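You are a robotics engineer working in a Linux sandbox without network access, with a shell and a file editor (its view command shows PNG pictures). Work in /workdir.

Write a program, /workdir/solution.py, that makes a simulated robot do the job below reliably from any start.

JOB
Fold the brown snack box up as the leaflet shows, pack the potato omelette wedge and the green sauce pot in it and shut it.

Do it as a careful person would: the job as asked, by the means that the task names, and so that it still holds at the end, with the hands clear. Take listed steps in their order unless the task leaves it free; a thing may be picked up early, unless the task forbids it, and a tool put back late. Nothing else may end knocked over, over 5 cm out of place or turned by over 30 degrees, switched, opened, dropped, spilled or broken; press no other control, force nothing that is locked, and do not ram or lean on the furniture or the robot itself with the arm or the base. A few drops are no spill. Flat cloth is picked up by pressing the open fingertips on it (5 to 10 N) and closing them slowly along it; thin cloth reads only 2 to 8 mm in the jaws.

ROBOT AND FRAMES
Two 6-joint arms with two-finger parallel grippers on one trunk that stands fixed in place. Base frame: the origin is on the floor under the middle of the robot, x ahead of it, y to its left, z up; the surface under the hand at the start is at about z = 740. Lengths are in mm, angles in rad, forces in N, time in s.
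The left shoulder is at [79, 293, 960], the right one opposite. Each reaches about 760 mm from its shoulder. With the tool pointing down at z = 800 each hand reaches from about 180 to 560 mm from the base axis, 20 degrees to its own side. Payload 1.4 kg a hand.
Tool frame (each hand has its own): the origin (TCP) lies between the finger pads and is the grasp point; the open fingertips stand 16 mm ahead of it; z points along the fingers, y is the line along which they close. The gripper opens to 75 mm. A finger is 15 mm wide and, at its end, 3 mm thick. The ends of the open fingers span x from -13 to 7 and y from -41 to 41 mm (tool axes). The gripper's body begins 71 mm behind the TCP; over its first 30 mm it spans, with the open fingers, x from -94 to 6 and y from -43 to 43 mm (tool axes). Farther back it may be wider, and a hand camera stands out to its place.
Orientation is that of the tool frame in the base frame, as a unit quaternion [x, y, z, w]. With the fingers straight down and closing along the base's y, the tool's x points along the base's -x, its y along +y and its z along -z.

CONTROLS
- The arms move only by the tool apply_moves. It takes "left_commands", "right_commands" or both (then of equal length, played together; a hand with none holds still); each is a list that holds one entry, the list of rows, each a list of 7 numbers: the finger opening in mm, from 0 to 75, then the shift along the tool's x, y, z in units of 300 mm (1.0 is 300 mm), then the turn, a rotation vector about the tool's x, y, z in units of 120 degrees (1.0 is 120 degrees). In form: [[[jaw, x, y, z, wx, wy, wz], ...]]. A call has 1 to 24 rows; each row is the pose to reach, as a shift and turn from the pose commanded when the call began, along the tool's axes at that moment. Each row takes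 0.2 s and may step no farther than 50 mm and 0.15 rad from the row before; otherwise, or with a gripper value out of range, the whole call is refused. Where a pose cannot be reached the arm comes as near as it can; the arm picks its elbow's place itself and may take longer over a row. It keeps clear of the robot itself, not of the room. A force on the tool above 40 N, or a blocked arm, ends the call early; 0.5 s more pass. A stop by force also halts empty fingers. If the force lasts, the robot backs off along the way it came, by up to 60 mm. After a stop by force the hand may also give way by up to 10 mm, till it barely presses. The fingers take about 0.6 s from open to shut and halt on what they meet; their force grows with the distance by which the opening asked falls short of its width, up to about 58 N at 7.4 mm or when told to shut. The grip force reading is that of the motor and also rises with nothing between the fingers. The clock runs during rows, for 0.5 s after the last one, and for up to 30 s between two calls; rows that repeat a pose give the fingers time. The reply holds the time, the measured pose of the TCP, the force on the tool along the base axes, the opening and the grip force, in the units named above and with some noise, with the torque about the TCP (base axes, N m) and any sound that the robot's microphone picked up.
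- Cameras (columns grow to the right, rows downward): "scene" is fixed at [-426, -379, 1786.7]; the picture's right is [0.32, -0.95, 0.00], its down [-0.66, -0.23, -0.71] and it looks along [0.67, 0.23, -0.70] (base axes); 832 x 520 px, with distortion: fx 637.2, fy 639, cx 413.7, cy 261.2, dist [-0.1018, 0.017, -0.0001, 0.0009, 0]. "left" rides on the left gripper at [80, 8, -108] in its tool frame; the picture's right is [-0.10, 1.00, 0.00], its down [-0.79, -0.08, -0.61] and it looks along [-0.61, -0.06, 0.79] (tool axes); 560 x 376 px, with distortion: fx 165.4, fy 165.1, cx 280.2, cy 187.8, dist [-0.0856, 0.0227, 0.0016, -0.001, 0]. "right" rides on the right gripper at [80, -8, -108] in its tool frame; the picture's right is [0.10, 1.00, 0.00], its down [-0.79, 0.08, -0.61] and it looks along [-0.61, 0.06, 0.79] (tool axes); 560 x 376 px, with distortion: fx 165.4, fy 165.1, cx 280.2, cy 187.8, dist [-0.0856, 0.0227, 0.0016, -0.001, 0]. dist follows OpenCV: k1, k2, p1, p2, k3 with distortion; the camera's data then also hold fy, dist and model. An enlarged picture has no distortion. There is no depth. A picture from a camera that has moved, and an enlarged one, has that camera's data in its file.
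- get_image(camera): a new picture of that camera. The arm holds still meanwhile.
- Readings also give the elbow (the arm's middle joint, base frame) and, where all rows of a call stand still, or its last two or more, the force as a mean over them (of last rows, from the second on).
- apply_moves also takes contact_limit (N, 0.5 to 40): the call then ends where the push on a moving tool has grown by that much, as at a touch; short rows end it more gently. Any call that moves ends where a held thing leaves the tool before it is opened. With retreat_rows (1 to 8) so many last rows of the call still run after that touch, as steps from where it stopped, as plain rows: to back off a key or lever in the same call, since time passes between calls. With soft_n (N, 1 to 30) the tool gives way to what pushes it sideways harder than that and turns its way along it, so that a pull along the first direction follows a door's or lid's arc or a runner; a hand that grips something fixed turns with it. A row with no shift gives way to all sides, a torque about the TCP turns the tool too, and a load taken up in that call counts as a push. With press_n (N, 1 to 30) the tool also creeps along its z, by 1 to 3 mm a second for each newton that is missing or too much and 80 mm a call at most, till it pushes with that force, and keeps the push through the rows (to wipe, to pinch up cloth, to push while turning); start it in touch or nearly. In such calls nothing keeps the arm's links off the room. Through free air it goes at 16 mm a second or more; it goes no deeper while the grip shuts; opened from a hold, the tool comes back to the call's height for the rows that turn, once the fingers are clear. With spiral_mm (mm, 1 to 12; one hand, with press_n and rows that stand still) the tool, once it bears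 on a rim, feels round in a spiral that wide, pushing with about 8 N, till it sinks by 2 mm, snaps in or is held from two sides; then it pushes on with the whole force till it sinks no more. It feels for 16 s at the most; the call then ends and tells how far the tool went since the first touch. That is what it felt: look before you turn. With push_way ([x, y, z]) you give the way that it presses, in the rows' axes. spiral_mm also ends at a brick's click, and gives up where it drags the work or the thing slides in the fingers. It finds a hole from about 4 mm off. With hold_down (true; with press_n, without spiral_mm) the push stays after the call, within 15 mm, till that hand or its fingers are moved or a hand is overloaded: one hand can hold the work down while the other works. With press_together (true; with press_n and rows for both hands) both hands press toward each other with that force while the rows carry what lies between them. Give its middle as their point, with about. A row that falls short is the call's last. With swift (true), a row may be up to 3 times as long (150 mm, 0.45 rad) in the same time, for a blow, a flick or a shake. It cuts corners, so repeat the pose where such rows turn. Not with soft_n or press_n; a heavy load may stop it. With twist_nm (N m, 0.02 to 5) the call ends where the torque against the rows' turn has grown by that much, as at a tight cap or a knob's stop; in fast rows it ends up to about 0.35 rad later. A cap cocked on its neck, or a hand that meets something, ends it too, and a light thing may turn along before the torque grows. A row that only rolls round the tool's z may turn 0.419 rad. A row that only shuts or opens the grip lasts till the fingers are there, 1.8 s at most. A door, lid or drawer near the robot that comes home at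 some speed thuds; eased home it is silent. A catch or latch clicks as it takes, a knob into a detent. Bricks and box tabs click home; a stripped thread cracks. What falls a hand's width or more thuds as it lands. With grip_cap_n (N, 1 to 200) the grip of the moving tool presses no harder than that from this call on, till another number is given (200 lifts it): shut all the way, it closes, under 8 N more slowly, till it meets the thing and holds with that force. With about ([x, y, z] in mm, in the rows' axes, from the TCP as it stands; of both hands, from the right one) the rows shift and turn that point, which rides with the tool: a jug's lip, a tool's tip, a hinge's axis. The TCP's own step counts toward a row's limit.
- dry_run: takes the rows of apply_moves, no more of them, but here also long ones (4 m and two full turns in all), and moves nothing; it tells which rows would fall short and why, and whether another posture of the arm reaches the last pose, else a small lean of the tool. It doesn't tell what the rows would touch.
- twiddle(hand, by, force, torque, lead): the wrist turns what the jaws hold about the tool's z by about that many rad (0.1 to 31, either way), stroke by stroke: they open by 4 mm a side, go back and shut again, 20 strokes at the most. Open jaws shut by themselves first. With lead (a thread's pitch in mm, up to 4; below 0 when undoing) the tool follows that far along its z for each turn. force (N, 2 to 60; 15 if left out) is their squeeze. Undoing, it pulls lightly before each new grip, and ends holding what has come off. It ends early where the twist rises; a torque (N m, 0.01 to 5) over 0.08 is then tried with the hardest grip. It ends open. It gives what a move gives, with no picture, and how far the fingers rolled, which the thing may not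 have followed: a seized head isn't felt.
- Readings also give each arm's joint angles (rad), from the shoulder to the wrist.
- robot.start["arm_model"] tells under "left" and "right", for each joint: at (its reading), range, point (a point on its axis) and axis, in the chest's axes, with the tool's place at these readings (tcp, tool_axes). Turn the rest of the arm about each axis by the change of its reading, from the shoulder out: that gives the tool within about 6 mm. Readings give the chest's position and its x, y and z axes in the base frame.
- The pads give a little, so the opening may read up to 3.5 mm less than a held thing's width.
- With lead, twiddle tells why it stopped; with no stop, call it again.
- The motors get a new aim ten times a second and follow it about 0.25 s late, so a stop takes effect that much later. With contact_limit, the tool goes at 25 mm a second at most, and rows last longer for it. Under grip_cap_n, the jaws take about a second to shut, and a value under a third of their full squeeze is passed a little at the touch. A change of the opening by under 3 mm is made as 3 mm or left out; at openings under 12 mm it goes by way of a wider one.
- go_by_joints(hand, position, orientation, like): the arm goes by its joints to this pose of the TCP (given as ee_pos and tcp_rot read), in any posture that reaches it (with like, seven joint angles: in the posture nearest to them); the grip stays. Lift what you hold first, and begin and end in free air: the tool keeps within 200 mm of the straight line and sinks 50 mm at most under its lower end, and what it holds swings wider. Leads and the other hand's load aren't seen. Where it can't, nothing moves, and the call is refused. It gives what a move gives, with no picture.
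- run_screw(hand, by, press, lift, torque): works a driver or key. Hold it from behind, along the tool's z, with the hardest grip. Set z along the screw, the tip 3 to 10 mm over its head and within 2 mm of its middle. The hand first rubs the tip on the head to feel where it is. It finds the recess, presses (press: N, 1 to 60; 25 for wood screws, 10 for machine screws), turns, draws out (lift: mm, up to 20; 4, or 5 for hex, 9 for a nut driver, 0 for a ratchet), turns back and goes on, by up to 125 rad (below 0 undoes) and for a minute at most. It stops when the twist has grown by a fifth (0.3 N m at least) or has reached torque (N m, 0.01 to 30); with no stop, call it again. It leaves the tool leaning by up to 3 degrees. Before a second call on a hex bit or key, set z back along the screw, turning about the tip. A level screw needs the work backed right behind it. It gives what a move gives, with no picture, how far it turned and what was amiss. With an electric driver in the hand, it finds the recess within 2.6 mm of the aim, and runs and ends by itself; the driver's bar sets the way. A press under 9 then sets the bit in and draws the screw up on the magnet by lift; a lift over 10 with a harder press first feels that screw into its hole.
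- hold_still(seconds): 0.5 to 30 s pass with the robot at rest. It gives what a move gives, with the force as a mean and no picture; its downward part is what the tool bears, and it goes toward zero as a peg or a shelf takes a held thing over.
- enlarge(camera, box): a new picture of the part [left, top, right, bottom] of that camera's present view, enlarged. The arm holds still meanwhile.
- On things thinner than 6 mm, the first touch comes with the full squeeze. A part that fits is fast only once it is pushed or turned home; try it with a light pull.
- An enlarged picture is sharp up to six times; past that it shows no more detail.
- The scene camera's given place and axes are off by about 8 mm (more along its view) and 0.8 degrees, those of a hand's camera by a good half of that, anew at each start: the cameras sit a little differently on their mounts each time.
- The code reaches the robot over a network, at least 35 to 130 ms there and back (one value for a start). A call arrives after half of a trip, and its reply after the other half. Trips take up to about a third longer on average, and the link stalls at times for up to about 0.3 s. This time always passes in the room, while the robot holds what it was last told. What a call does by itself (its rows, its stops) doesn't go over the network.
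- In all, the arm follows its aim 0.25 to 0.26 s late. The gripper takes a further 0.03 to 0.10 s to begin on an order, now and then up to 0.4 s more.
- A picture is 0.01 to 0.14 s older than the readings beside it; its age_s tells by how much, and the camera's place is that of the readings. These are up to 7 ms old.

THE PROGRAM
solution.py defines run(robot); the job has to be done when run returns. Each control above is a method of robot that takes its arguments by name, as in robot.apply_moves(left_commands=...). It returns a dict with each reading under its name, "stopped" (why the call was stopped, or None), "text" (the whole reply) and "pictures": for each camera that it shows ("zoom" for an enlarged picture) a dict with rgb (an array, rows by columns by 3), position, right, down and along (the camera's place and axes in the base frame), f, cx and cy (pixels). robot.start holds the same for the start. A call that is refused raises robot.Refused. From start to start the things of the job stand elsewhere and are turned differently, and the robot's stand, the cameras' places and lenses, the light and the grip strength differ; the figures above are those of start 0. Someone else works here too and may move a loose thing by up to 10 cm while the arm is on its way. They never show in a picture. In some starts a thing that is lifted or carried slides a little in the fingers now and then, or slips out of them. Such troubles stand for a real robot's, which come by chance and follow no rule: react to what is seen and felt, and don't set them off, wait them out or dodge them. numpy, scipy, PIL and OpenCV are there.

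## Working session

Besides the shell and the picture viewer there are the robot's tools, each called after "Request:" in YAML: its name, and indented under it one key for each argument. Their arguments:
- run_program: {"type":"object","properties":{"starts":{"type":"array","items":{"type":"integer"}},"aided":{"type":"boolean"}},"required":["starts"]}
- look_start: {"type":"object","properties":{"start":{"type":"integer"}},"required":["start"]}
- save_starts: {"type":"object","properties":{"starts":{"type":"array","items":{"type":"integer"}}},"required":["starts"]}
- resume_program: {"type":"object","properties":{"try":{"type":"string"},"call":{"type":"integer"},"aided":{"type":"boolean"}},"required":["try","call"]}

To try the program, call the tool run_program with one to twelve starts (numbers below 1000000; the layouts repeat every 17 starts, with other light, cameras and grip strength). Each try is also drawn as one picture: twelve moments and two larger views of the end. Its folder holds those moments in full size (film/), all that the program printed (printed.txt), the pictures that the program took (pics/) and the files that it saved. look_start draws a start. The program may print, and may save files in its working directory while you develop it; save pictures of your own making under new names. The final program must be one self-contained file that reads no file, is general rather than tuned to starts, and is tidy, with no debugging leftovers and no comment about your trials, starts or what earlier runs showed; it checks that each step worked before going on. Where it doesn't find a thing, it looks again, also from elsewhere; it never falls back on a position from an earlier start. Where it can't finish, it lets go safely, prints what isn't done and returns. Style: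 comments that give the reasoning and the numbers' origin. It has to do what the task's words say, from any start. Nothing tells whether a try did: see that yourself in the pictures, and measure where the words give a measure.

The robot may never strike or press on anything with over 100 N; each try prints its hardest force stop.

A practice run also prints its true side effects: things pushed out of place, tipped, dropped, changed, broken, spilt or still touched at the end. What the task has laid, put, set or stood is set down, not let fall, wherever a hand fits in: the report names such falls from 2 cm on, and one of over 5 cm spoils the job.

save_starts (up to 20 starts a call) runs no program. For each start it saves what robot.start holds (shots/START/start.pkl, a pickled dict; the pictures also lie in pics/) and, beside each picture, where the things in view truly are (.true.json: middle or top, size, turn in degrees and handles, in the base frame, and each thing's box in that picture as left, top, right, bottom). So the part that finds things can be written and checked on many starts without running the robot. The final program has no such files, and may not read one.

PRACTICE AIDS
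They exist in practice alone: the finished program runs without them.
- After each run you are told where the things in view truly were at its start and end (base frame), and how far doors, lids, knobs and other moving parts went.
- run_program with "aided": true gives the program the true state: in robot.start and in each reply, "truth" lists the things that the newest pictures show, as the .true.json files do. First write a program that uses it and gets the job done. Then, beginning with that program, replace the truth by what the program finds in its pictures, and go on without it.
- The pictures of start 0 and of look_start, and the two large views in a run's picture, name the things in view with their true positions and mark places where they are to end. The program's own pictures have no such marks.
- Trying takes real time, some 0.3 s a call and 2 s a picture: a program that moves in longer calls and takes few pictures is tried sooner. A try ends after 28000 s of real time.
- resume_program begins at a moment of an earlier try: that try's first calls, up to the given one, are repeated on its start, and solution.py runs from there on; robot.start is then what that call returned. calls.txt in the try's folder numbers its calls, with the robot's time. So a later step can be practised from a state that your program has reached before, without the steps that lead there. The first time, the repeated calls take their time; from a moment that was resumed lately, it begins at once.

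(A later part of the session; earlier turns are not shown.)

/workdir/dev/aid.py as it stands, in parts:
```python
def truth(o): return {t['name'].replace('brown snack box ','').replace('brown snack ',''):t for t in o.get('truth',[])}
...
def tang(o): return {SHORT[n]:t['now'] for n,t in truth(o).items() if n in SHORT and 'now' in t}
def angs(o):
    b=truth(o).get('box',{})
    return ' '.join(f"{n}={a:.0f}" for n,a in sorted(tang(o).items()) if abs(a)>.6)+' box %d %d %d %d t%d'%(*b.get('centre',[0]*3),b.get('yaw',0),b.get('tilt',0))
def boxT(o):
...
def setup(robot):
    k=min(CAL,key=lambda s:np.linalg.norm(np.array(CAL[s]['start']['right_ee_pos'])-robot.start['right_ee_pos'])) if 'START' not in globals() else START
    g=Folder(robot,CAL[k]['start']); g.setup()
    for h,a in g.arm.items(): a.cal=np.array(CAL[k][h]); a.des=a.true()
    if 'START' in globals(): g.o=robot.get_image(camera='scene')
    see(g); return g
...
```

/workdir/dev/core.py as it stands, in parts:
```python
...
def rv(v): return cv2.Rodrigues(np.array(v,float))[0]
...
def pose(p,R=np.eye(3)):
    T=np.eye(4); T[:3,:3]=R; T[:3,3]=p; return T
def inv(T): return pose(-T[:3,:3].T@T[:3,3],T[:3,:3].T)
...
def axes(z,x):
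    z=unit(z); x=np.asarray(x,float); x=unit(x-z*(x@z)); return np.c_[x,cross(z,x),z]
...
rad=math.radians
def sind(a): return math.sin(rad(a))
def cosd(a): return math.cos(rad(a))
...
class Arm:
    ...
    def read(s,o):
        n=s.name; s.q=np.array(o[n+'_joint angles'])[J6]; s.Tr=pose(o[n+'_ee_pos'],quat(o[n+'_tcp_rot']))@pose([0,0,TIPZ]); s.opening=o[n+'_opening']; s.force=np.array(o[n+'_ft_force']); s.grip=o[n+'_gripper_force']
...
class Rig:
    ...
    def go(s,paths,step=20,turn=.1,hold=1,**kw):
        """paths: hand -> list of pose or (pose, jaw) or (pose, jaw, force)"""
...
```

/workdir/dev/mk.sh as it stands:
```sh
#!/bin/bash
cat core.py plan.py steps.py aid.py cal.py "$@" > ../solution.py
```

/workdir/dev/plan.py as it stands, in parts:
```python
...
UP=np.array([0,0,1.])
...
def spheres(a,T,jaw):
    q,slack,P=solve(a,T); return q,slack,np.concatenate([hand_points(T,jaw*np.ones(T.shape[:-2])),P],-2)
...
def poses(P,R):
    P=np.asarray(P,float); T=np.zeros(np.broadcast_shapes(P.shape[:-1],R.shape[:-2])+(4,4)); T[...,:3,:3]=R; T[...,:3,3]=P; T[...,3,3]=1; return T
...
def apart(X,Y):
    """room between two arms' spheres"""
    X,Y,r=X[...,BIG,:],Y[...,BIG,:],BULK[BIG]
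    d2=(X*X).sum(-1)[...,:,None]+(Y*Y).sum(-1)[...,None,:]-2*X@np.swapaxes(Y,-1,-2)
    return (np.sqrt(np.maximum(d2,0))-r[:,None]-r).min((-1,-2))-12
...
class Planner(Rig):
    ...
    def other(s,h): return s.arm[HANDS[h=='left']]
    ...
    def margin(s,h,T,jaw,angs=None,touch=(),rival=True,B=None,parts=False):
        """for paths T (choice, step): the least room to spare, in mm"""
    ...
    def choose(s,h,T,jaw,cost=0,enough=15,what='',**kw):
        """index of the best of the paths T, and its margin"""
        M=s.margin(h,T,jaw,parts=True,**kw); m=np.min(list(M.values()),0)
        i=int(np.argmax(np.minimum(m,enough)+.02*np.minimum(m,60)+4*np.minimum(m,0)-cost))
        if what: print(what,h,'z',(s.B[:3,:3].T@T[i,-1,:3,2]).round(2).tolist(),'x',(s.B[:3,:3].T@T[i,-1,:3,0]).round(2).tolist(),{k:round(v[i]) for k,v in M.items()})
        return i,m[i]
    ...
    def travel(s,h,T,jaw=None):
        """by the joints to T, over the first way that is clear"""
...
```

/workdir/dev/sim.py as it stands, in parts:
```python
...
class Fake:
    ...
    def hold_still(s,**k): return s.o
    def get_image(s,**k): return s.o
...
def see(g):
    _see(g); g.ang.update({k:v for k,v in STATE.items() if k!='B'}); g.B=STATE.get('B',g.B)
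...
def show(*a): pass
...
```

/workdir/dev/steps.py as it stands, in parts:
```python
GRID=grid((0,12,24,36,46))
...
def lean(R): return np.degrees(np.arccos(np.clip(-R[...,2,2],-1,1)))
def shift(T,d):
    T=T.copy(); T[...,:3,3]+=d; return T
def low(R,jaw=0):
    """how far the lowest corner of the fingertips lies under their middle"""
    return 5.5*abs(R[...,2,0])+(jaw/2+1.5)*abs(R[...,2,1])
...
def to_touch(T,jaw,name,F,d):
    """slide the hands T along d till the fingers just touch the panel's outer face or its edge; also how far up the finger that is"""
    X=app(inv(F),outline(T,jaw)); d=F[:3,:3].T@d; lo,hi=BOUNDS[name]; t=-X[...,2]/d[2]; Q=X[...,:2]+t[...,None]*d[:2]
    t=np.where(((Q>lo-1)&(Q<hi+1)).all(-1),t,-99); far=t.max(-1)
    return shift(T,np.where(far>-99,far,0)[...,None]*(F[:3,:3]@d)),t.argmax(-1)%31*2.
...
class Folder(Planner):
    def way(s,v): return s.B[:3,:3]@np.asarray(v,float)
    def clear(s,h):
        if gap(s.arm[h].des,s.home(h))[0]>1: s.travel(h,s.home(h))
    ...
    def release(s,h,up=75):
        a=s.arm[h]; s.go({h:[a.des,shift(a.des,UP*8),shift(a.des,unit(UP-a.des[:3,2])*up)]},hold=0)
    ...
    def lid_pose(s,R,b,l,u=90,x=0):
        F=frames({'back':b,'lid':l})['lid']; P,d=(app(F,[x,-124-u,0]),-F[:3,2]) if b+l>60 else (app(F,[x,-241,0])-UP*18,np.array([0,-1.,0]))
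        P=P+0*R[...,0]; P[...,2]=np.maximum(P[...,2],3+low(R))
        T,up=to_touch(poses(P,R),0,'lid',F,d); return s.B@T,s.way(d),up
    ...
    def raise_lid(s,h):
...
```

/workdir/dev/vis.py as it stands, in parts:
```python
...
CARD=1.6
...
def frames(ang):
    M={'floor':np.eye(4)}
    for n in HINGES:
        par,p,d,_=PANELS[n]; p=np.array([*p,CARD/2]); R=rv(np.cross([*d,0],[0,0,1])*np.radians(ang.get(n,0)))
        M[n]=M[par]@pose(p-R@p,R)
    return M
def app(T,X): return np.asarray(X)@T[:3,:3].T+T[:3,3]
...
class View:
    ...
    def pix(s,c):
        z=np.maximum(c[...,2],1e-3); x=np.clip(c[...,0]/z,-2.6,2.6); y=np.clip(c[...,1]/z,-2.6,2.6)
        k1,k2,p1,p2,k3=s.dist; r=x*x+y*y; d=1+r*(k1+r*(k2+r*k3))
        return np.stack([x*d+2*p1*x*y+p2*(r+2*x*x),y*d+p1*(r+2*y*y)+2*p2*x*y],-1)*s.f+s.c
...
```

View /workdir/pics/m.png

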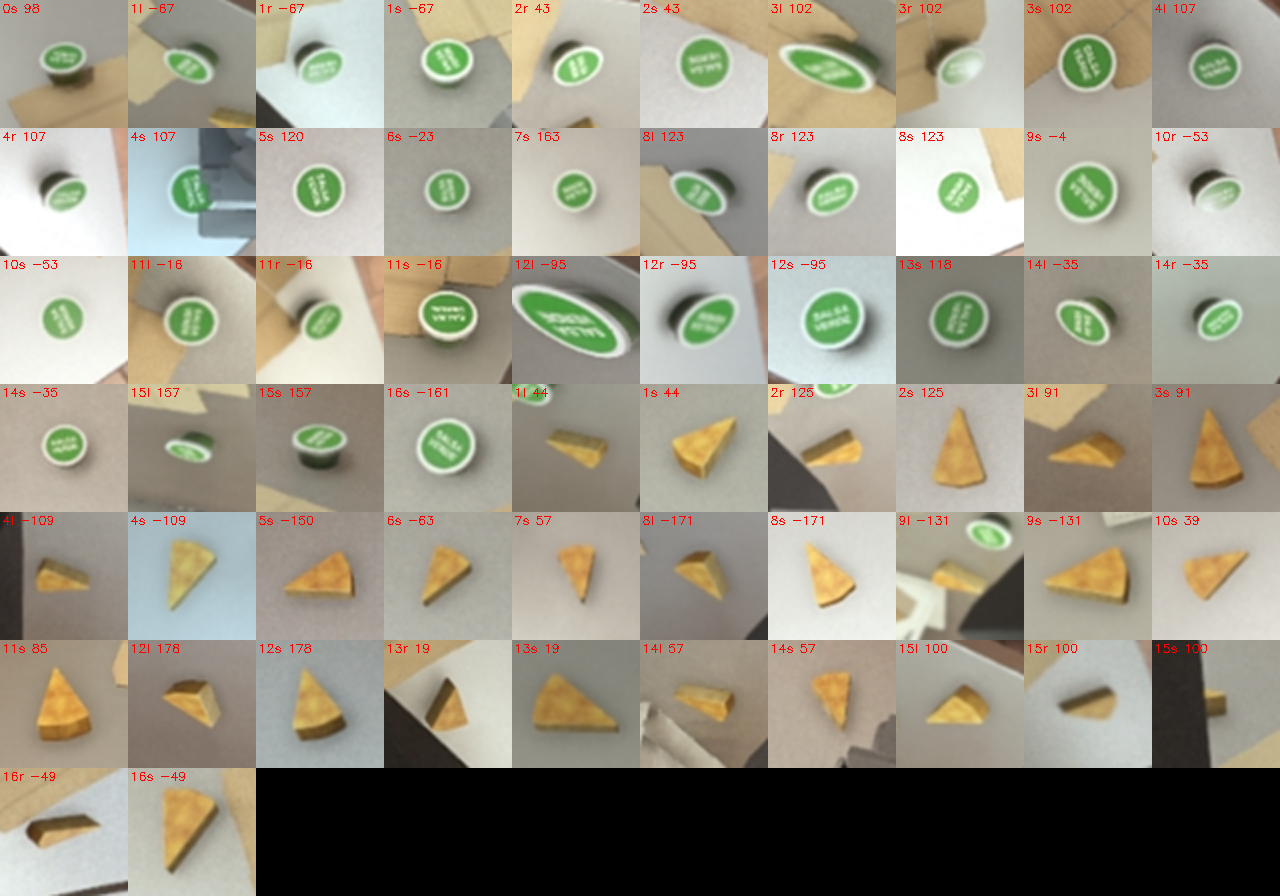

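```bash
cd /workdir/dev; cat >> steps.py <<'EOF'
    def pack(s,h,n,I,spots,width,grip):
        a=s.arm[h]; turns=np.arange(24)*15 if n=='pot' else[0,180,15,195,-15,165]; zc=22 if n=='pot' else 13
        R=np.array([axes(-UP,[cosd(t),sind(t),0])@rv([0,rad(l),0]) for t in turns for l in(0,15,-15,28,-28,36,-36,44,-44)])
        G=poses([0,0,zc]+R[:,:,2]*((zc-4-low(R))/-R[:,2,2])[:,None],R); T=I@G; jaw=min(width+24,75)
        m=np.minimum(s.margin(h,np.stack([shift(T,UP*110),T],1),jaw,touch=(n,)),15)-lean(R)*.05; J=np.argsort(-m)[:24]
        P=s.B@np.array([pose([x,y,CARD],rv([0,0,rad(t)])) for x,y in spots for t in range(0,360,15)]); Q=(P[None]@G[J][:,None]).reshape(-1,4,4)
        i,mp=s.choose(h,np.stack([shift(Q,UP*100),Q],1),width+10,cost=-np.repeat(m[J]+4*np.minimum(m[J],0),len(P)),enough=8,touch=(n,),what=n); T,Q=T[J[i//len(P)]],Q[i]; print(m[J[i//len(P)]],app(inv(s.B),P[i%len(P)][:3,3]))
        s.travel(h,shift(T,UP*70),jaw); s.go({h:[shift(T,UP*25),T]},step=12); s.go({h:[(T,width+8)]}); s.go({h:[(T,0)]},hold=10,grip_cap_n=grip); show(s,h,s.B,'grip')
        del s.things[n]; s.go({h:[shift(T,UP*15),shift(T,UP*110)]},step=15); show(s,h,s.B,'lifted'); w=a.opening
        s.travel(h,shift(Q,UP*100)); s.go({h:[shift(Q,UP*20)]},step=15); s.go({h:[Q,shift(Q,-UP)]},step=5,hold=2); show(s,h,s.B,'down')
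        a.jaw=w+10; s.go({h:[(Q,w+10)]},hold=3,grip_cap_n=200); s.go({h:[shift(Q,UP*100)]},step=15); show(s,h,s.B,'left'); see(s); print({k:app(inv(s.B),v[0]) for k,v in s.things.items()})
    def flap_pose(s,R,l,f):
        F=frames({'back':91,'lid':l,'flap':f})['flap']; P=app(F,[0,-294.6+14,0]); P=P+UP*max(72-P[2],0)+0*R[...,0]
        return s.B@to_touch(poses(P,R),0,'flap',F,-F[:3,2])[0]
    def shut(s,h):
        o=s.other(h).name; l=s.ang['lid']; f=s.ang['flap']; L=[l,l,0,25,52,52,62,73,90]; R=GRID; Q=[s.lid_pose(R,91,k,u=np.interp(k,[-20,52],[100,65])) for k in L]
        T=np.stack([q[0] for q in Q],1); T[:,0]=shift(T[:,0],Q[0][1]*25); up=np.array([q[2] for q in Q]).T
        U=np.stack([s.B@poses([0,66,48]+0*R[:,0],R)]+[s.flap_pose(R,*k) for k in((52,f),(52,116),(62,114),(73,110))],1); U=np.concatenate([shift(U[:,:1],s.way([0,15,0])+UP*40),U],1)
        K=[{'lid':k} for k in(l,l,52,52,62,73)]
        j,m=s.choose(o,U,0,cost=(abs(lean(R)-36)*.1+10*(R[:,1,2]+1)),angs=K,touch=('flap','front','top','inner'),what='tuck',rival=None); U=U[j]
        s.clear(h); s.travel(o,U[0],0); s.go({o:[shift(U[1],s.way([0,15,0])),U[1]]},step=10)
        Y=spheres(s.arm[o],U[3],0)[2]; c=apart(spheres(s.arm[h],T[:,4:8],0)[2],Y).min(1)
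        i,m=s.choose(h,T,0,cost=up.mean(1)*.4+lean(R)*.03-4*np.minimum(c-10,0),angs=[{'lid':k} for k in L],touch=('lid','flap','back'),what='shut'); print(up[i],c[i]); T=T[i]; N=[-q[1]*1.3 for q in Q]
        s.travel(h,shift(T[0],UP*50),0); s.go({h:[T[0],T[1]]},step=12)
        for k in(2,3,4): s.go({h:[(T[k],0,N[k])]},step=10); show(s,h,s.B,str(L[k]))
        s.go({o:[shift(U[1],s.way([0,12,0])),shift(U[2],s.way([0,12,0])),U[2],U[3]]},step=8); show(s,o,s.B,'tuck')
        for k in(6,7): s.go({h:[(T[k],0,N[k])],o:[U[k-2]]},step=6); show(s,h,s.B,str(L[k]))
        s.go({o:[U[-1]@pose([0,0,-60])]},step=15); show(s,o,s.B,'out'); s.clear(o)
        s.go({h:[(T[-1],0,N[-1])]},step=6); show(s,h,s.B,'down')
        return T[-1]
EOF
cat > e18.py <<'EOF'
START=16
PRE={'wall+':90,'wall-':90,'ear+':90,'ear-':90,'front':90,'top':90,'inner':90,'flap':98,'B':pose([391,-62,740],rv([0,0,rad(-20)]))}
def run(robot):
    g=setup(robot); h='right'; a=g.arm[h]; l=g.arm['left']; t=truth(g.o); g.clear('right'); g.clear('left')
    g.raise_lid('right'); g.clear('right'); g.o=robot.get_image(camera='scene'); see(g)
    g.pack('left','pot',pose([644,100,740]),[(42,-10),(42,5)],54,8)
    I=pose([543,170,740],rv([0,0,rad(-49)]))
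    g.pack('left','wedge',I@pose([10,0,0]),[(-27,-8),(-35,-8)],40,3)
    g.clear('left'); g.o=robot.get_image(camera='scene'); see(g); g.things={}
    T=g.shut('right')
    for F in(3,6,10,14): g.go({h:[(T,0,-UP*F)]},hold=3); show(g,h,g.B,f'F{F}')
    g.release(h,100); show(g,h,g.B,'up'); g.o=robot.hold_still(seconds=5); show(g,h,g.B,'later'); g.clear(h)
EOF
./mk.sh e18.py; python sim.py 16; python - <<'EOF'
import json,cv2,numpy as np,pickle
from vis import *
st=pickle.load(open('../shots/16/start.pkl','rb')); v=View(st['pictures']['scene'])
for d in(-37,37):
    print(d,v.pix(app(inv(v.T),[543+d*np.cos(np.radians(-49)),170+d*np.sin(np.radians(-49)),764])))
EOF
```

```text
raise right z[-0.1, 0.2, -1.0] x[-0.0, -1.0, -0.2] p[   0. -101.  148.] hold z[0.7, 0.0, -0.7] x[-0.7, 0.0, -0.7] p[-35.  60.  30.] [31. -2.  5.] {}
lift right z [0.0, -0.38, -0.92] x [-1.0, -0.0, 0.0] {'reach': 85, 'table': 50, 'room': 88, 'trunk': 99, 'pot': 99, 'wedge': 99, 'box': 58, 'rival': 99}
raise right z [0.0, 0.59, -0.81] x [-0.87, 0.4, 0.29] {'reach': 127, 'table': 15, 'room': 39, 'trunk': 48, 'pot': 99, 'wedge': 99, 'box': 36, 'rival': 70}
hook right z [-0.1, 0.18, -0.98] x [-0.01, -0.98, -0.18] {'reach': 31, 'table': 155, 'room': 99, 'trunk': 99, 'pot': 99, 'wedge': 99, 'box': 35, 'rival': 6}
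pot left z [0.35, -0.6, -0.72] x [-0.36, 0.62, -0.69] {'reach': 95, 'table': 21, 'room': 99, 'trunk': 99, 'wedge': 99, 'box': -4, 'rival': 99}
12.8 [ 42.  -10.    1.6]
{'wedge': array([ 63.5, 270. ,  12. ]), 'pot': array([182.3, 238.8,  12. ])}
wedge left z [0.0, -0.47, -0.88] x [-0.0, 0.88, -0.47] {'reach': 74, 'table': 26, 'room': 99, 'trunk': 99, 'pot': 99, 'box': 9, 'rival': 99}
13.6 [-27.   -8.    1.6]
{'pot': array([182.3, 238.8,  12. ]), 'wedge': array([ 63.5, 270. ,  12. ])}
tuck left z [-0.0, -0.72, -0.69] x [-0.0, -0.69, 0.72] {'reach': 70, 'table': 32, 'room': 99, 'trunk': 99, 'box': 12}
shut right z [0.29, 0.51, -0.81] x [-0.95, 0.08, -0.29] {'reach': 116, 'table': 81, 'room': 85, 'trunk': 99, 'box': 50, 'rival': 47}
[0. 0. 0. 0. 0. 0. 0. 0. 0.] 29.368165690504576
calls 67 cpu 4
-37 [258.9 324.3]
37 [272.  285.1]
```

Request:
resume_program:
  try: "037_start16"
  call: 189
  aided: true

```text
start 16: the program ran to its end; ended at 709 s after 74 calls; force stops 0; side effects: sb tortilla broken; picture: runs/038_start16/film.png
truly, at the start (base frame, mm): brown snack box middle [454.0, -51.0, 741.0], turned 165.0 degrees; potato omelette wedge middle [543.0, 170.0, 752.0], turned -49.0 degrees; brown snack box inside top [454.0, -53.0, 742.0], turned 165.0 degrees; green sauce pot middle [644.0, 100.0, 752.0], turned -161.0 degrees; brown snack box lid flap middle [383.0, -310.0, 741.0], turned to 0.0 degrees (shut 90.0, open 0.0); leaflet middle [599.0, -357.0, 873.0], turned -139.0 degrees; brown snack box lid middle [406.0, -228.0, 741.0], turned to -0.0 degrees (shut 90.0, open 0.0); brown snack box back wall middle [429.0, -141.0, 741.0], turned to -0.0 degrees (shut 90.0, open 0.0)
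truly, at the end (base frame, mm): brown snack box middle [395.0, -57.0, 741.0], turned 160.0 degrees; potato omelette wedge middle [351.0, -53.0, 774.0], turned -21.0 degrees; brown snack box inside top [395.0, -58.0, 742.0], turned 160.0 degrees; green sauce pot middle [426.0, -82.0, 754.0], turned 135.0 degrees; brown snack box lid flap middle [346.0, -190.0, 902.0], turned to 89.6 degrees (shut 90.0, open 0.0); brown snack box lid middle [349.0, -182.0, 838.0], turned to 6.7 degrees (shut 90.0, open 0.0); brown snack box back wall middle [367.0, -134.0, 765.0], turned to 50.8 degrees (shut 90.0, open 0.0); brown snack box right side wall middle [319.0, -29.0, 772.0], turned to 89.5 degrees (shut 90.0, open 0.0); brown snack box left side wall middle [471.0, -85.0, 772.0], turned to 89.7 degrees (shut 90.0, open 0.0); leaflet middle [599.0, -357.0, 873.0], turned -139.0 degrees; brown snack box right ear middle [367.0, 17.0, 772.0], turned to 89.6 degrees (shut 90.0, open 0.0); brown snack box wall top middle [416.0, -1.0, 803.0], turned to 93.6 degrees (shut 90.0, open 0.0); brown snack box inner wall middle [415.0, -4.0, 772.0], turned to 85.8 degrees (shut 90.0, open 0.0); brown snack box front wall middle [417.0, 1.0, 772.0], turned to 89.6 degrees (shut 90.0, open 0.0)
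truly, parts that move: brown snack box lid flap turns from 90 (shut) to 0 (open) degrees: 0 at the start, 0 to 163.5 on the way, 89.6 at the end; brown snack box lid turns from 90 (shut) to 0 (open) degrees: -0 at the start, -0 to 10.8 on the way, 6.7 at the end; brown snack box back wall turns from 90 (shut) to 0 (open) degrees: -0 at the start, -0.4 to 91.3 on the way, 50.8 at the end; brown snack box wall top turns from 90 (shut) to 0 (open) degrees: 95.1 at the start, 93.6 to 95.1 on the way, 93.6 at the end; brown snack box right ear turns from 90 (shut) to 0 (open) degrees: 89.6 at the start, 89.6 to 89.8 on the way, 89.6 at the end; brown snack box front wall turns from 90 (shut) to 0 (open) degrees: 89.6 at the start, 89.6 to 90.2 on the way, 89.6 at the end; brown snack box inner wall turns from 90 (shut) to 0 (open) degrees: 84.2 at the start, 84.2 to 85.8 on the way, 85.8 at the end; brown snack box right side wall turns from 90 (shut) to 0 (open) degrees: 89.7 at the start, 89.5 to 89.7 on the way, 89.5 at the end
 -9.3,  34. ])}
tuck left z [-0.0, -0.72, -0.69] x [-0.0, -0.69, 0.72] {'reach': 75, 'table': 32, 'room': 99, 'trunk': 99, 'box': 18}
shut right z [0.1, 0.18, -0.98] x [-0.99, 0.01, -0.1] {'reach': 124, 'table': 84, 'room': 99, 'trunk': 99, 'box': 11, 'rival': 25}
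[0. 0. 0. 0. 0. 0. 0. 0. 0.] 11.253671299792288
t678 0 r p [  0. -59. 153.] err [ 0.  4. -0.] jaw 0 G 45 | back=51 ear-=90 flap=90 front=90 inner=86 lid=7 top=94 wall+=90 wall-=90 box 395 -57 741 160 t0
t680 25 r p [  0. -22. 135.] err [0. 7. 1.] jaw 0 G 46 | back=51 ear-=90 flap=90 front=90 inner=86 lid=7 top=94 wall+=90 wall-=90 box 395 -57 741 160 t0
t681 52 r p [ -1.  -6. 102.] err [-1.  4. -1.] jaw 0 G 46 | back=51 ear-=90 flap=90 front=90 inner=86 lid=7 top=94 wall+=90 wall-=90 box 395 -57 741 160 t0
t684 tuck l p [-2. 44. 93.] err [-2.  0. -2.] jaw 0 G 46 | back=51 ear-=90 flap=90 front=90 inner=86 lid=7 top=94 wall+=90 wall-=90 box 395 -57 741 160 t0
t686 62 r p [-0. -0. 92.] err [-0.  4. -2.] jaw 0 G 46 | back=51 ear-=90 flap=90 front=90 inner=86 lid=7 top=94 wall+=90 wall-=90 box 395 -57 741 160 t0
t687 73 r p [-1.  2. 80.] err [-1.  1. -2.] jaw 0 G 46 | back=51 ear-=90 flap=90 front=90 inner=86 lid=7 top=94 wall+=90 wall-=90 box 395 -57 741 160 t0
t689 out l p [ -0.  98. 112.] err [-0.  0. -1.] jaw 0 G 46 | back=51 ear-=90 flap=90 front=90 inner=86 lid=7 top=94 wall+=90 wall-=90 box 395 -57 741 160 t0
t694 down r p [-4. -0. 58.] err [-4. -4. -5.] jaw 0 G 45 | back=51 ear-=90 flap=90 front=90 inner=86 lid=7 top=94 wall+=90 wall-=90 box 395 -57 741 160 t0
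t695 F3 r p [-5. -3. 53.] err [ -5.  -7. -11.] jaw 0 G 46 | back=51 ear-=90 flap=90 front=90 inner=86 lid=7 top=94 wall+=90 wall-=90 box 395 -57 741 160 t0
t696 F6 r p [ -7. -10.  46.] err [ -7. -14. -18.] jaw 0 G 46 | back=51 ear-=90 flap=90 front=90 inner=86 lid=7 top=94 wall+=90 wall-=90 box 395 -57 741 160 t0
t698 F10 r p [-12. -22.  33.] err [-12. -26. -30.] jaw 0 G 46 | back=51 ear-=90 flap=90 front=90 inner=86 lid=7 top=94 wall+=90 wall-=90 box 395 -57 741 160 t0
t699 F14 r p [-16. -30.  27.] err [-16. -34. -36.] jaw 0 G 46 | back=51 ear-=90 flap=90 front=90 inner=86 lid=7 top=94 wall+=90 wall-=90 box 395 -57 741 160 t0
t701 up r p [ -3.  -7. 162.] err [ 2. -2. -1.] jaw 0 G 46 | back=51 ear-=90 flap=90 front=90 inner=86 lid=7 top=94 wall+=90 wall-=90 box 395 -57 741 160 t0
t707 later r p [ -3.  -7. 162.] err [ 2. -2. -1.] jaw 0 G 46 | back=51 ear-=90 flap=90 front=90 inner=86 lid=7 top=94 wall+=90 wall-=90 box 395 -57 741 160 t0
```

```bash
cd /workdir; cat runs/038_start16/printed.txt | head -42 | sed 's/ear-=90 //; s/front=90 inner=8. //; s/top=9. wall+=90 wall-=90//'; tail -76 runs/038_start16/calls.txt | awk '{printf "%s:%s ",$1,$2}'
```

```text
raise right z[-0.1, 0.2, -1.0] x[-0.0, -1.0, -0.2] p[   0. -101.  148.] hold z[0.7, 0.0, -0.7] x[-0.7, 0.0, -0.7] p[-35.  60.  30.] [31. -2.  5.] {}
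lift right z [-0.0, -0.38, -0.93] x [-1.0, -0.0, 0.0] {'reach': 86, 'table': 50, 'room': 87, 'trunk': 99, 'pot': 99, 'wedge': 99, 'box': 58, 'rival': 99}
t565 grip r p [  -3. -238.   28.] err [-3. -1. -2.] jaw 9 G 0 | flap=98  box 390 -62 741 160 t0
t568 up r p [  -2. -214.  100.] err [-2. -0. -1.] jaw 1 G 18 | back=20 flap=86 lid=5  box 390 -62 742 160 t1
t570 free r p [   1. -211.  126.] err [ 1. -1.  0.] jaw 30 G 0 | back=15 flap=89 lid=5  box 390 -62 741 160 t0
raise right z [0.0, 0.59, -0.81] x [-0.87, 0.4, 0.29] {'reach': 126, 'table': 48, 'room': 56, 'trunk': 50, 'pot': 99, 'wedge': 99, 'box': 36, 'rival': 71}
t582  r p [ -1. -99. 119.] err [-1. -2. -2.] jaw 0 G 46 | back=68 flap=89 lid=11  box 392 -60 741 161 t0
t584  r p [ -2. -75. 112.] err [-2. -1. -0.] jaw 0 G 46 | back=79 flap=89 lid=11  box 392 -60 741 161 t0
t585  r p [ -3. -66. 106.] err [-3. -2. -2.] jaw 0 G 45 | back=84 flap=89 lid=11  box 392 -60 741 161 t0
t586  r p [ -3. -59. 103.] err [-3. -2. -2.] jaw 0 G 46 | back=87 flap=89 lid=11  box 392 -60 741 161 t0
t587  r p [ -3. -52. 100.] err [-3. -2. -3.] jaw 0 G 45 | back=91 flap=89 lid=11  box 392 -60 741 161 t0
t589 off r p [  -0. -100.  121.] err [-0. -0. -1.] jaw 0 G 45 | back=91 flap=89 lid=11  box 392 -60 741 161 t0
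hook right z [-0.1, 0.18, -0.98] x [-0.01, -0.98, -0.18] {'reach': 23, 'table': 163, 'room': 99, 'trunk': 99, 'pot': 99, 'wedge': 99, 'box': 36, 'rival': 5}
t598  r p [  1.  28. 141.] err [ 1.  0. -1.] jaw 0 G 46 | back=91 flap=89 lid=11  box 392 -60 741 161 t0
t600  r p [  0. -26. 163.] err [ 0. -1. -2.] jaw 0 G 45 | back=75 flap=86 lid=9  box 392 -60 741 161 t0
t601  r p [  0. -70. 164.] err [ 0.  0. -1.] jaw 0 G 46 | back=62 flap=86 lid=7  box 392 -60 741 161 t0
t603  r p [   0. -106.  153.] err [ 0.  1. -1.] jaw 0 G 45 | back=51 flap=90 lid=7  box 392 -60 741 161 t0
t610 let go r p [  0. -13. 225.] err [ 0. -0. -0.] jaw 0 G 46 | back=51 flap=90 lid=7  box 391 -60 741 161 t0
t616 done r p [  1. -13. 225.] err [ 0. -0. -0.] jaw 0 G 45 | back=51 flap=90 lid=7  box 391 -60 741 161 t0
pot left z [0.49, -0.49, -0.72] x [-0.51, 0.51, -0.69] {'reach': 113, 'table': 21, 'room': 99, 'trunk': 99, 'wedge': 99, 'box': -1, 'rival': 99}
12.8 [ 42.  -10.    1.6]
t629 grip l p [199. 235.   5.] err [-1. -2. -2.] jaw 51 G 8 | back=51 flap=90 lid=7  box 391 -60 741 161 t0
t631 lifted l p [196. 239. 110.] err [-4.  2. -8.] jaw 51 G 8 | back=51 flap=90 lid=7  box 391 -60 741 161 t0
t639 down l p [ 48. -20.   7.] err [-3. -0. -2.] jaw 51 G 8 | back=51 flap=90 lid=7  box 391 -59 741 161 t0
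t642 left l p [ 53. -19. 106.] err [ 1.  1. -4.] jaw 61 G 0 | back=51 flap=90 lid=7  box 396 -56 741 160 t0
{'wedge': array([ 61. , 262.7,  12. ]), 'pot': array([ 36.9, -13.2,  14. ])}
wedge left z [0.26, -0.0, -0.97] x [-0.97, 0.0, -0.26] {'reach': 64, 'table': 28, 'room': 99, 'trunk': 99, 'pot': 25, 'box': 20, 'rival': 97}
14.25 [-35.   -8.    1.6]
t651 grip l p [ 70. 256.   4.] err [-1. -1. -1.] jaw 41 G 6 | back=51 flap=90 lid=7  box 396 -56 741 160 t0
t654 lifted l p [ 70. 260. 116.] err [-1.  3.  0.] jaw 41 G 6 | back=51 flap=90 lid=7  box 396 -56 741 160 t0
t660 down l p [-36.  -8.  12.] err [-3. -0.  6.] jaw 40 G 2 | back=51 flap=90 lid=7  box 396 -56 741 160 t0
t664 left l p [-33.  -6. 105.] err [ 0.  2. -2.] jaw 51 G 0 | back=51 flap=90 lid=7  box 396 -56 741 160 t0
{'pot': array([ 37.1, -13.1,  14. ]), 'wedge': array([-43. ,  -9.3,  34. ])}
tuck left z [-0.0, -0.72, -0.69] x [-0.0, -0.69, 0.72] {'reach': 75, 'table': 32, 'room': 99, 'trunk': 99, 'box': 18}
shut right z [0.1, 0.18, -0.98] x [-0.99, 0.01, -0.1] {'reach': 124, 'table': 84, 'room': 99, 'trunk': 99, 'box': 11, 'rival': 25}
[0. 0. 0. 0. 0. 0. 0. 0. 0.] 11.253671299792288
t678 0 r p [  0. -59. 153.] err [ 0.  4. -0.] jaw 0 G 45 | back=51 flap=90 lid=7  box 395 -57 741 160 t0
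t680 25 r p [  0. -22. 135.] err [0. 7. 1.] jaw 0 G 46 | back=51 flap=90 lid=7  box 395 -57 741 160 t0
t681 52 r p [ -1.  -6. 102.] err [-1.  4. -1.] jaw 0 G 46 | back=51 flap=90 lid=7  box 395 -57 741 160 t0
t684 tuck l p [-2. 44. 93.] err [-2.  0. -2.] jaw 0 G 46 | back=51 flap=90 lid=7  box 395 -57 741 160 t0
t686 62 r p [-0. -0. 92.] err [-0.  4. -2.] jaw 0 G 46 | back=51 flap=90 lid=7  box 395 -57 741 160 t0
t687 73 r p [-1.  2. 80.] err [-1.  1. -2.] jaw 0 G 46 | back=51 flap=90 lid=7  box 395 -57 741 160 t0
188:542.5 189:544.5 190:544.5 191:545.3 192:547.1 193:547.9 194:551.5 195:555.1 196:559.3 197:560.3 198:562.2 199:564.8 200:567.6 201:570.1 202:574.9 203:578.1 204:582.1 205:583.6 206:584.8 207:586.0 208:587.1 209:588.7 210:592.4 211:596.0 212:597.7 213:599.5 214:601.1 215:602.7 216:607.3 217:610.2 218:612.6 219:615.8 220:618.6 221:618.6 222:622.4 223:624.6 224:625.7 225:629.1 226:631.4 227:634.8 228:636.8 229:638.8 230:640.2 231:642.4 232:645.1 233:647.3 234:648.4 235:651.4 236:653.8 237:656.2 238:658.2 239:660.1 240:661.5 241:663.6 242:666.4 243:666.5 244:670.1 245:672.0 246:674.5 247:676.8 248:678.0 249:679.5 250:681.1 251:684.5 252:686.0 253:687.4 254:689.0 255:692.1 256:693.7 257:695.1 258:696.4 259:697.8 260:699.1 261:701.3 262:706.8 263:708.8 
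```

View /workdir/runs/038_start16/film.png

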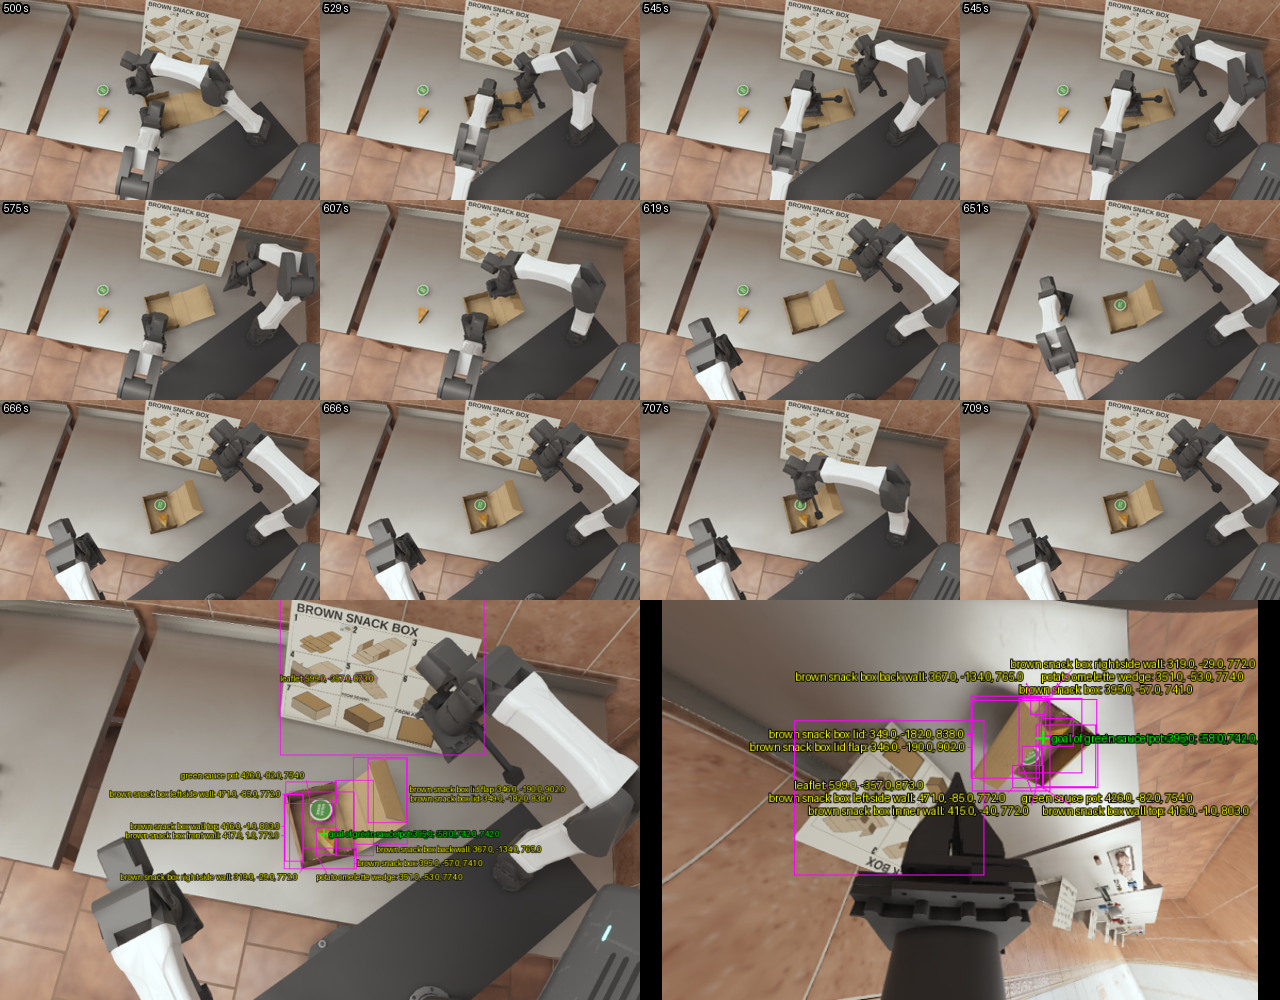

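```bash
cd /workdir/dev
python - <<'EOF'
s=open('steps.py').read()
s=s.replace("""P=s.B@np.array([pose([x,y,CARD],rv([0,0,rad(t)])) for x,y in spots for t in range(0,360,15)]); Q""","""P=np.array([pose([x,y,CARD],rv([0,0,rad(t)])) for x,y in spots for t in range(0,360,15)])
        if n=='wedge':
            X=np.array([app(p,[[-47,0,0],[24,24.5,0],[24,-24.5,0],[28,0,0]]) for p in P]); P=P[((X[...,0]>-72)&(X[...,0]<8)&(X[...,1]>-52)&(X[...,1]<38)).all(1)]
        P=s.B@P; Q""")
i=s.index("    def shut")
s=s[:i]+'''    def shut(s,h):
        o=s.other(h).name; b,l=s.ang['back'],s.ang['lid']; f=s.ang['flap']; L=[(b,l,100),(b,l,100),(91,l+3,95),(91,28,80),(91,46,65),(91,53,65),(91,60,65),(91,67,65),(91,74,65),(91,90,65)]; R=GRID; Q=[s.lid_pose(R,*k) for k in L]
        T=np.stack([q[0] for q in Q],1); T[:,0]=shift(T[:,0],Q[0][1]*25); up=np.array([q[2] for q in Q]).T; K=[{'back':b,'lid':l} for b,l,_ in L]
        U=np.stack([s.B@poses([0,66,50]+0*R[:,0],R)]+[s.flap_pose(R,*k) for k in((46,f),(53,108),(60,116),(67,114),(74,110))],1); U=np.concatenate([shift(U[:,:1],s.way([0,15,0])+UP*40),U],1)
        j,m=s.choose(o,U,0,cost=(abs(lean(R)-36)*.1+10*(R[:,1,2]+1)),angs=K[:2]+K[4:9],touch=('flap','front','top','inner'),what='tuck',rival=None); U=U[j]
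        s.clear(h); s.travel(o,U[0],0); s.go({o:[shift(U[1],s.way([0,15,0])),U[1]]},step=10)
        Y=spheres(s.arm[o],U[3],0)[2]; c=apart(spheres(s.arm[h],T[:,4:9],0)[2],Y).min(1)
        i,m=s.choose(h,T,0,cost=up.mean(1)*.4+lean(R)*.03-4*np.minimum(c-10,0),angs=K,touch=('lid','flap','back'),what='shut'); print(up[i],c[i]); T=T[i]; N=[-q[1]*.7 for q in Q]
        s.travel(h,shift(T[0],UP*50),0); s.go({h:[T[0],T[1]]},step=12)
        for k in(2,3,4): s.go({h:[(T[k],0,N[k])]},step=10); show(s,h,s.B,str(L[k]))
        s.go({o:[shift(U[1],s.way([0,18,0])),shift(U[2],s.way([0,18,0])),U[2]]},step=10); show(s,o,s.B,'tuck')
        for k in(5,6,7,8): s.go({h:[(T[k],0,N[k])],o:[U[k-2]]},step=5); show(s,h,s.B,str(L[k])); show(s,o,s.B)
        s.go({o:[U[-1]@pose([0,0,-60])]},step=15); show(s,o,s.B,'out'); s.clear(o)
        s.go({h:[(T[-1],0,N[-1])]},step=6); show(s,h,s.B,'down')
        return T[-1]
'''
open('steps.py','w').write(s)
s=open('aid.py').read()
s=s.replace("for n,a in sorted(tang(o).items()) if abs(a)>.6)","for n,a in sorted(tang(o).items()) if abs(a)>.6 and(n in globals().get('ONLY',[n])))")
open('aid.py','w').write(s)
EOF
cat > e19.py <<'EOF'
START=16; ONLY=['back','lid','flap']
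PRE={'wall+':90,'wall-':90,'ear+':90,'ear-':90,'front':90,'top':90,'inner':90,'flap':90,'back':51,'lid':7,'B':pose([395,-57,740],rv([0,0,rad(-20)]))}
def run(robot):
    g=setup(robot); h='right'; a=g.arm[h]; l=g.arm['left']
    I=pose([543,170,740],rv([0,0,rad(-49)]))
    g.pack('left','wedge',I@pose([10,0,0]),[(x,y) for x in(-20,-30,-40) for y in(-20,-8,5)],40,3)
    g.clear('left'); g.o=robot.get_image(camera='scene'); see(g); g.things={}
    T=g.shut('right')
    if tang(g.o).get('lid',99)>75:
        for F in(2,4,7): g.go({h:[(T,0,-UP*F)]},hold=3); show(g,h,g.B,f'F{F}')
    g.release(h,100); show(g,h,g.B,'up'); g.o=robot.hold_still(seconds=5); show(g,h,g.B,'later'); g.clear(h)
EOF
./mk.sh e19.py; python sim.py 16
```

```text
wedge left z [0.25, -0.07, -0.97] x [-0.93, 0.25, -0.26] {'reach': 62, 'table': 28, 'room': 99, 'trunk': 99, 'pot': 99, 'box': 18, 'rival': 99}
14.25 [-30.   -8.    1.6]
{'pot': array([180.3, 232.7,  12. ]), 'wedge': array([ 61.4, 263.9,  12. ])}
tuck left z [-0.0, -0.72, -0.69] x [-0.0, -0.69, 0.72] {'reach': 77, 'table': 34, 'room': 99, 'trunk': 99, 'box': 10}
shut right z [0.36, 0.62, -0.69] x [-0.87, 0.5, -0.0] {'reach': 61, 'table': 77, 'room': 58, 'trunk': 65, 'box': 33, 'rival': 45}
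[0. 0. 0. 0. 0. 0. 0. 0. 0. 0.] 32.5896531995415
calls 29 cpu 2
```

Request:
resume_program:
  try: "038_start16"
  call: 231
  aided: true

```text
start 16: the program ran to its end; ended at 716 s after 37 calls; force stops 0; side effects: none; picture: runs/039_start16/film.png
truly, at the start (base frame, mm): brown snack box middle [454.0, -51.0, 741.0], turned 165.0 degrees; potato omelette wedge middle [543.0, 170.0, 752.0], turned -49.0 degrees; brown snack box inside top [454.0, -53.0, 742.0], turned 165.0 degrees; green sauce pot middle [644.0, 100.0, 752.0], turned -161.0 degrees; brown snack box lid flap middle [383.0, -310.0, 741.0], turned to 0.0 degrees (shut 90.0, open 0.0); leaflet middle [599.0, -357.0, 873.0], turned -139.0 degrees; brown snack box lid middle [406.0, -228.0, 741.0], turned to -0.0 degrees (shut 90.0, open 0.0); brown snack box back wall middle [429.0, -141.0, 741.0], turned to -0.0 degrees (shut 90.0, open 0.0)
truly, at the end (base frame, mm): brown snack box middle [397.0, -56.0, 741.0], turned 160.0 degrees; green sauce pot middle [427.0, -81.0, 754.0], turned 135.0 degrees; brown snack box back wall middle [376.0, -114.0, 772.0], turned to 90.9 degrees (shut 90.0, open 0.0); brown snack box lid middle [396.0, -58.0, 799.0], turned to 92.5 degrees (shut 90.0, open 0.0); brown snack box right side wall middle [320.0, -28.0, 772.0], turned to 89.6 degrees (shut 90.0, open 0.0); brown snack box left side wall middle [473.0, -84.0, 772.0], turned to 89.7 degrees (shut 90.0, open 0.0); leaflet middle [599.0, -357.0, 873.0], turned -139.0 degrees; brown snack box right ear middle [368.0, 18.0, 772.0], turned to 89.6 degrees (shut 90.0, open 0.0); brown snack box wall top middle [417.0, 0.0, 803.0], turned to 93.5 degrees (shut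 90.0, open 0.0); brown snack box lid flap middle [414.0, -9.0, 770.0], turned to 97.7 degrees (shut 90.0, open 0.0); brown snack box inner wall middle [416.0, -2.0, 772.0], turned to 85.8 degrees (shut 90.0, open 0.0); brown snack box front wall middle [418.0, 3.0, 772.0], turned to 89.6 degrees (shut 90.0, open 0.0)
truly, parts that move: brown snack box lid flap turns from 90 (shut) to 0 (open) degrees: 0 at the start, 0 to 112.2 on the way, 97.7 at the end; brown snack box lid turns from 90 (shut) to 0 (open) degrees: -0 at the start, -0 to 92.5 on the way, 92.5 at the end; brown snack box back wall turns from 90 (shut) to 0 (open) degrees: -0 at the start, -0 to 91.4 on the way, 90.9 at the end; brown snack box right side wall turns from 90 (shut) to 0 (open) degrees: 89.7 at the start, 89.6 to 89.7 on the way, 89.6 at the end; brown snack box left side wall turns from 90 (shut) to 0 (open) degrees: 89.7 at the start, 89.7 to 89.7 on the way, 89.7 at the end; brown snack box wall top turns from 90 (shut) to 0 (open) degrees: 95.1 at the start, 93.5 to 95.1 on the way, 93.5 at the end; brown snack box inner wall turns from 90 (shut) to 0 (open) degrees: 84.3 at the start, 84.3 to 85.8 on the way, 85.8 at the end; brown snack box right ear turns from 90 (shut) to 0 (open) degrees: 89.6 at the start, 89.6 to 90 on the way, 89.6 at the end
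. 105.] err [ 1.  1. -2.] jaw 52 G 0 | back=51 flap=90 lid=7 box 396 -56 741 160 t0
{'pot': array([ 37. , -13.2,  14. ]), 'wedge': array([-43.7,  -2.1,  14. ])}
tuck left z [-0.0, -0.72, -0.69] x [-0.0, -0.69, 0.72] {'reach': 78, 'table': 34, 'room': 99, 'trunk': 99, 'box': 10}
shut right z [0.36, 0.62, -0.69] x [-0.87, 0.5, -0.0] {'reach': 61, 'table': 77, 'room': 58, 'trunk': 66, 'box': 33, 'rival': 45}
[0. 0. 0. 0. 0. 0. 0. 0. 0. 0.] 32.5896531995415
t683 (91, 9.8, 95) r p [ -0. -48. 157.] err [-0. -1. -0.] jaw 0 G 46 | back=91 flap=90 lid=7 box 395 -57 742 160 t1
t685 (91, 28, 80) r p [ -1. -27. 132.] err [-1. -2. -3.] jaw 0 G 46 | back=91 flap=90 lid=25 box 396 -57 743 160 t2
t686 (91, 46, 65) r p [  1. -13. 112.] err [1. 3. 3.] jaw 0 G 46 | back=91 flap=90 lid=43 box 396 -56 741 160 t0
t689 tuck l p [ -1.  53. 111.] err [-1.  0. -4.] jaw 0 G 45 | back=91 flap=93 lid=43 box 396 -56 741 160 t0
t690 (91, 53, 65) r p [  1.  -8. 106.] err [1. 2. 3.] jaw 0 G 46 | back=91 flap=106 lid=50 box 396 -56 741 160 t0
t690  l p [-1. 50. 94.] err [-1.  1. -1.] jaw 0 G 46 | back=91 flap=106 lid=50 box 396 -56 741 160 t0
t692 (91, 60, 65) r p [  0.  -3. 100.] err [0. 2. 3.] jaw 0 G 46 | back=91 flap=112 lid=56 box 396 -56 741 160 t0
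t692  l p [-0. 50. 80.] err [-0.  1. -1.] jaw 0 G 45 | back=91 flap=112 lid=56 box 396 -56 741 160 t0
t693 (91, 67, 65) r p [ 1.  1. 93.] err [1. 2. 3.] jaw 0 G 45 | back=91 flap=111 lid=63 box 396 -56 741 160 t0
t693  l p [-2. 53. 71.] err [-2.  1. -1.] jaw 0 G 46 | back=91 flap=111 lid=63 box 396 -56 741 160 t0
t694 (91, 74, 65) r p [ 1.  4. 85.] err [1. 3. 3.] jaw 0 G 46 | back=91 flap=104 lid=69 box 397 -56 741 160 t0
t694  l p [-0. 57. 71.] err [-0.  2. -1.] jaw 0 G 46 | back=91 flap=104 lid=69 box 397 -56 741 160 t0
t696 out l p [ -1.  99. 111.] err [-1.  1. -2.] jaw 0 G 45 | back=91 flap=104 lid=69 box 397 -56 741 160 t0
t700 down r p [ 1.  7. 68.] err [1. 3. 4.] jaw 0 G 46 | back=91 flap=98 lid=84 box 397 -56 741 160 t0
t702 F2 r p [ 0.  6. 65.] err [0. 2. 1.] jaw 0 G 45 | back=91 flap=98 lid=86 box 397 -56 741 160 t0
t703 F4 r p [-0.  4. 62.] err [-0. -0. -2.] jaw 0 G 46 | back=91 flap=98 lid=88 box 397 -56 741 160 t0
t705 F7 r p [-3. -0. 57.] err [-3. -5. -7.] jaw 0 G 46 | back=91 flap=98 lid=92 box 397 -56 741 160 t0
t707 up r p [-19. -31. 157.] err [ 1. -1.  1.] jaw 0 G 45 | back=91 flap=98 lid=92 box 397 -56 741 160 t0
t712 later r p [-19. -31. 157.] err [ 1. -1.  1.] jaw 0 G 45 | back=91 flap=98 lid=92 box 397 -56 741 160 t0
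```

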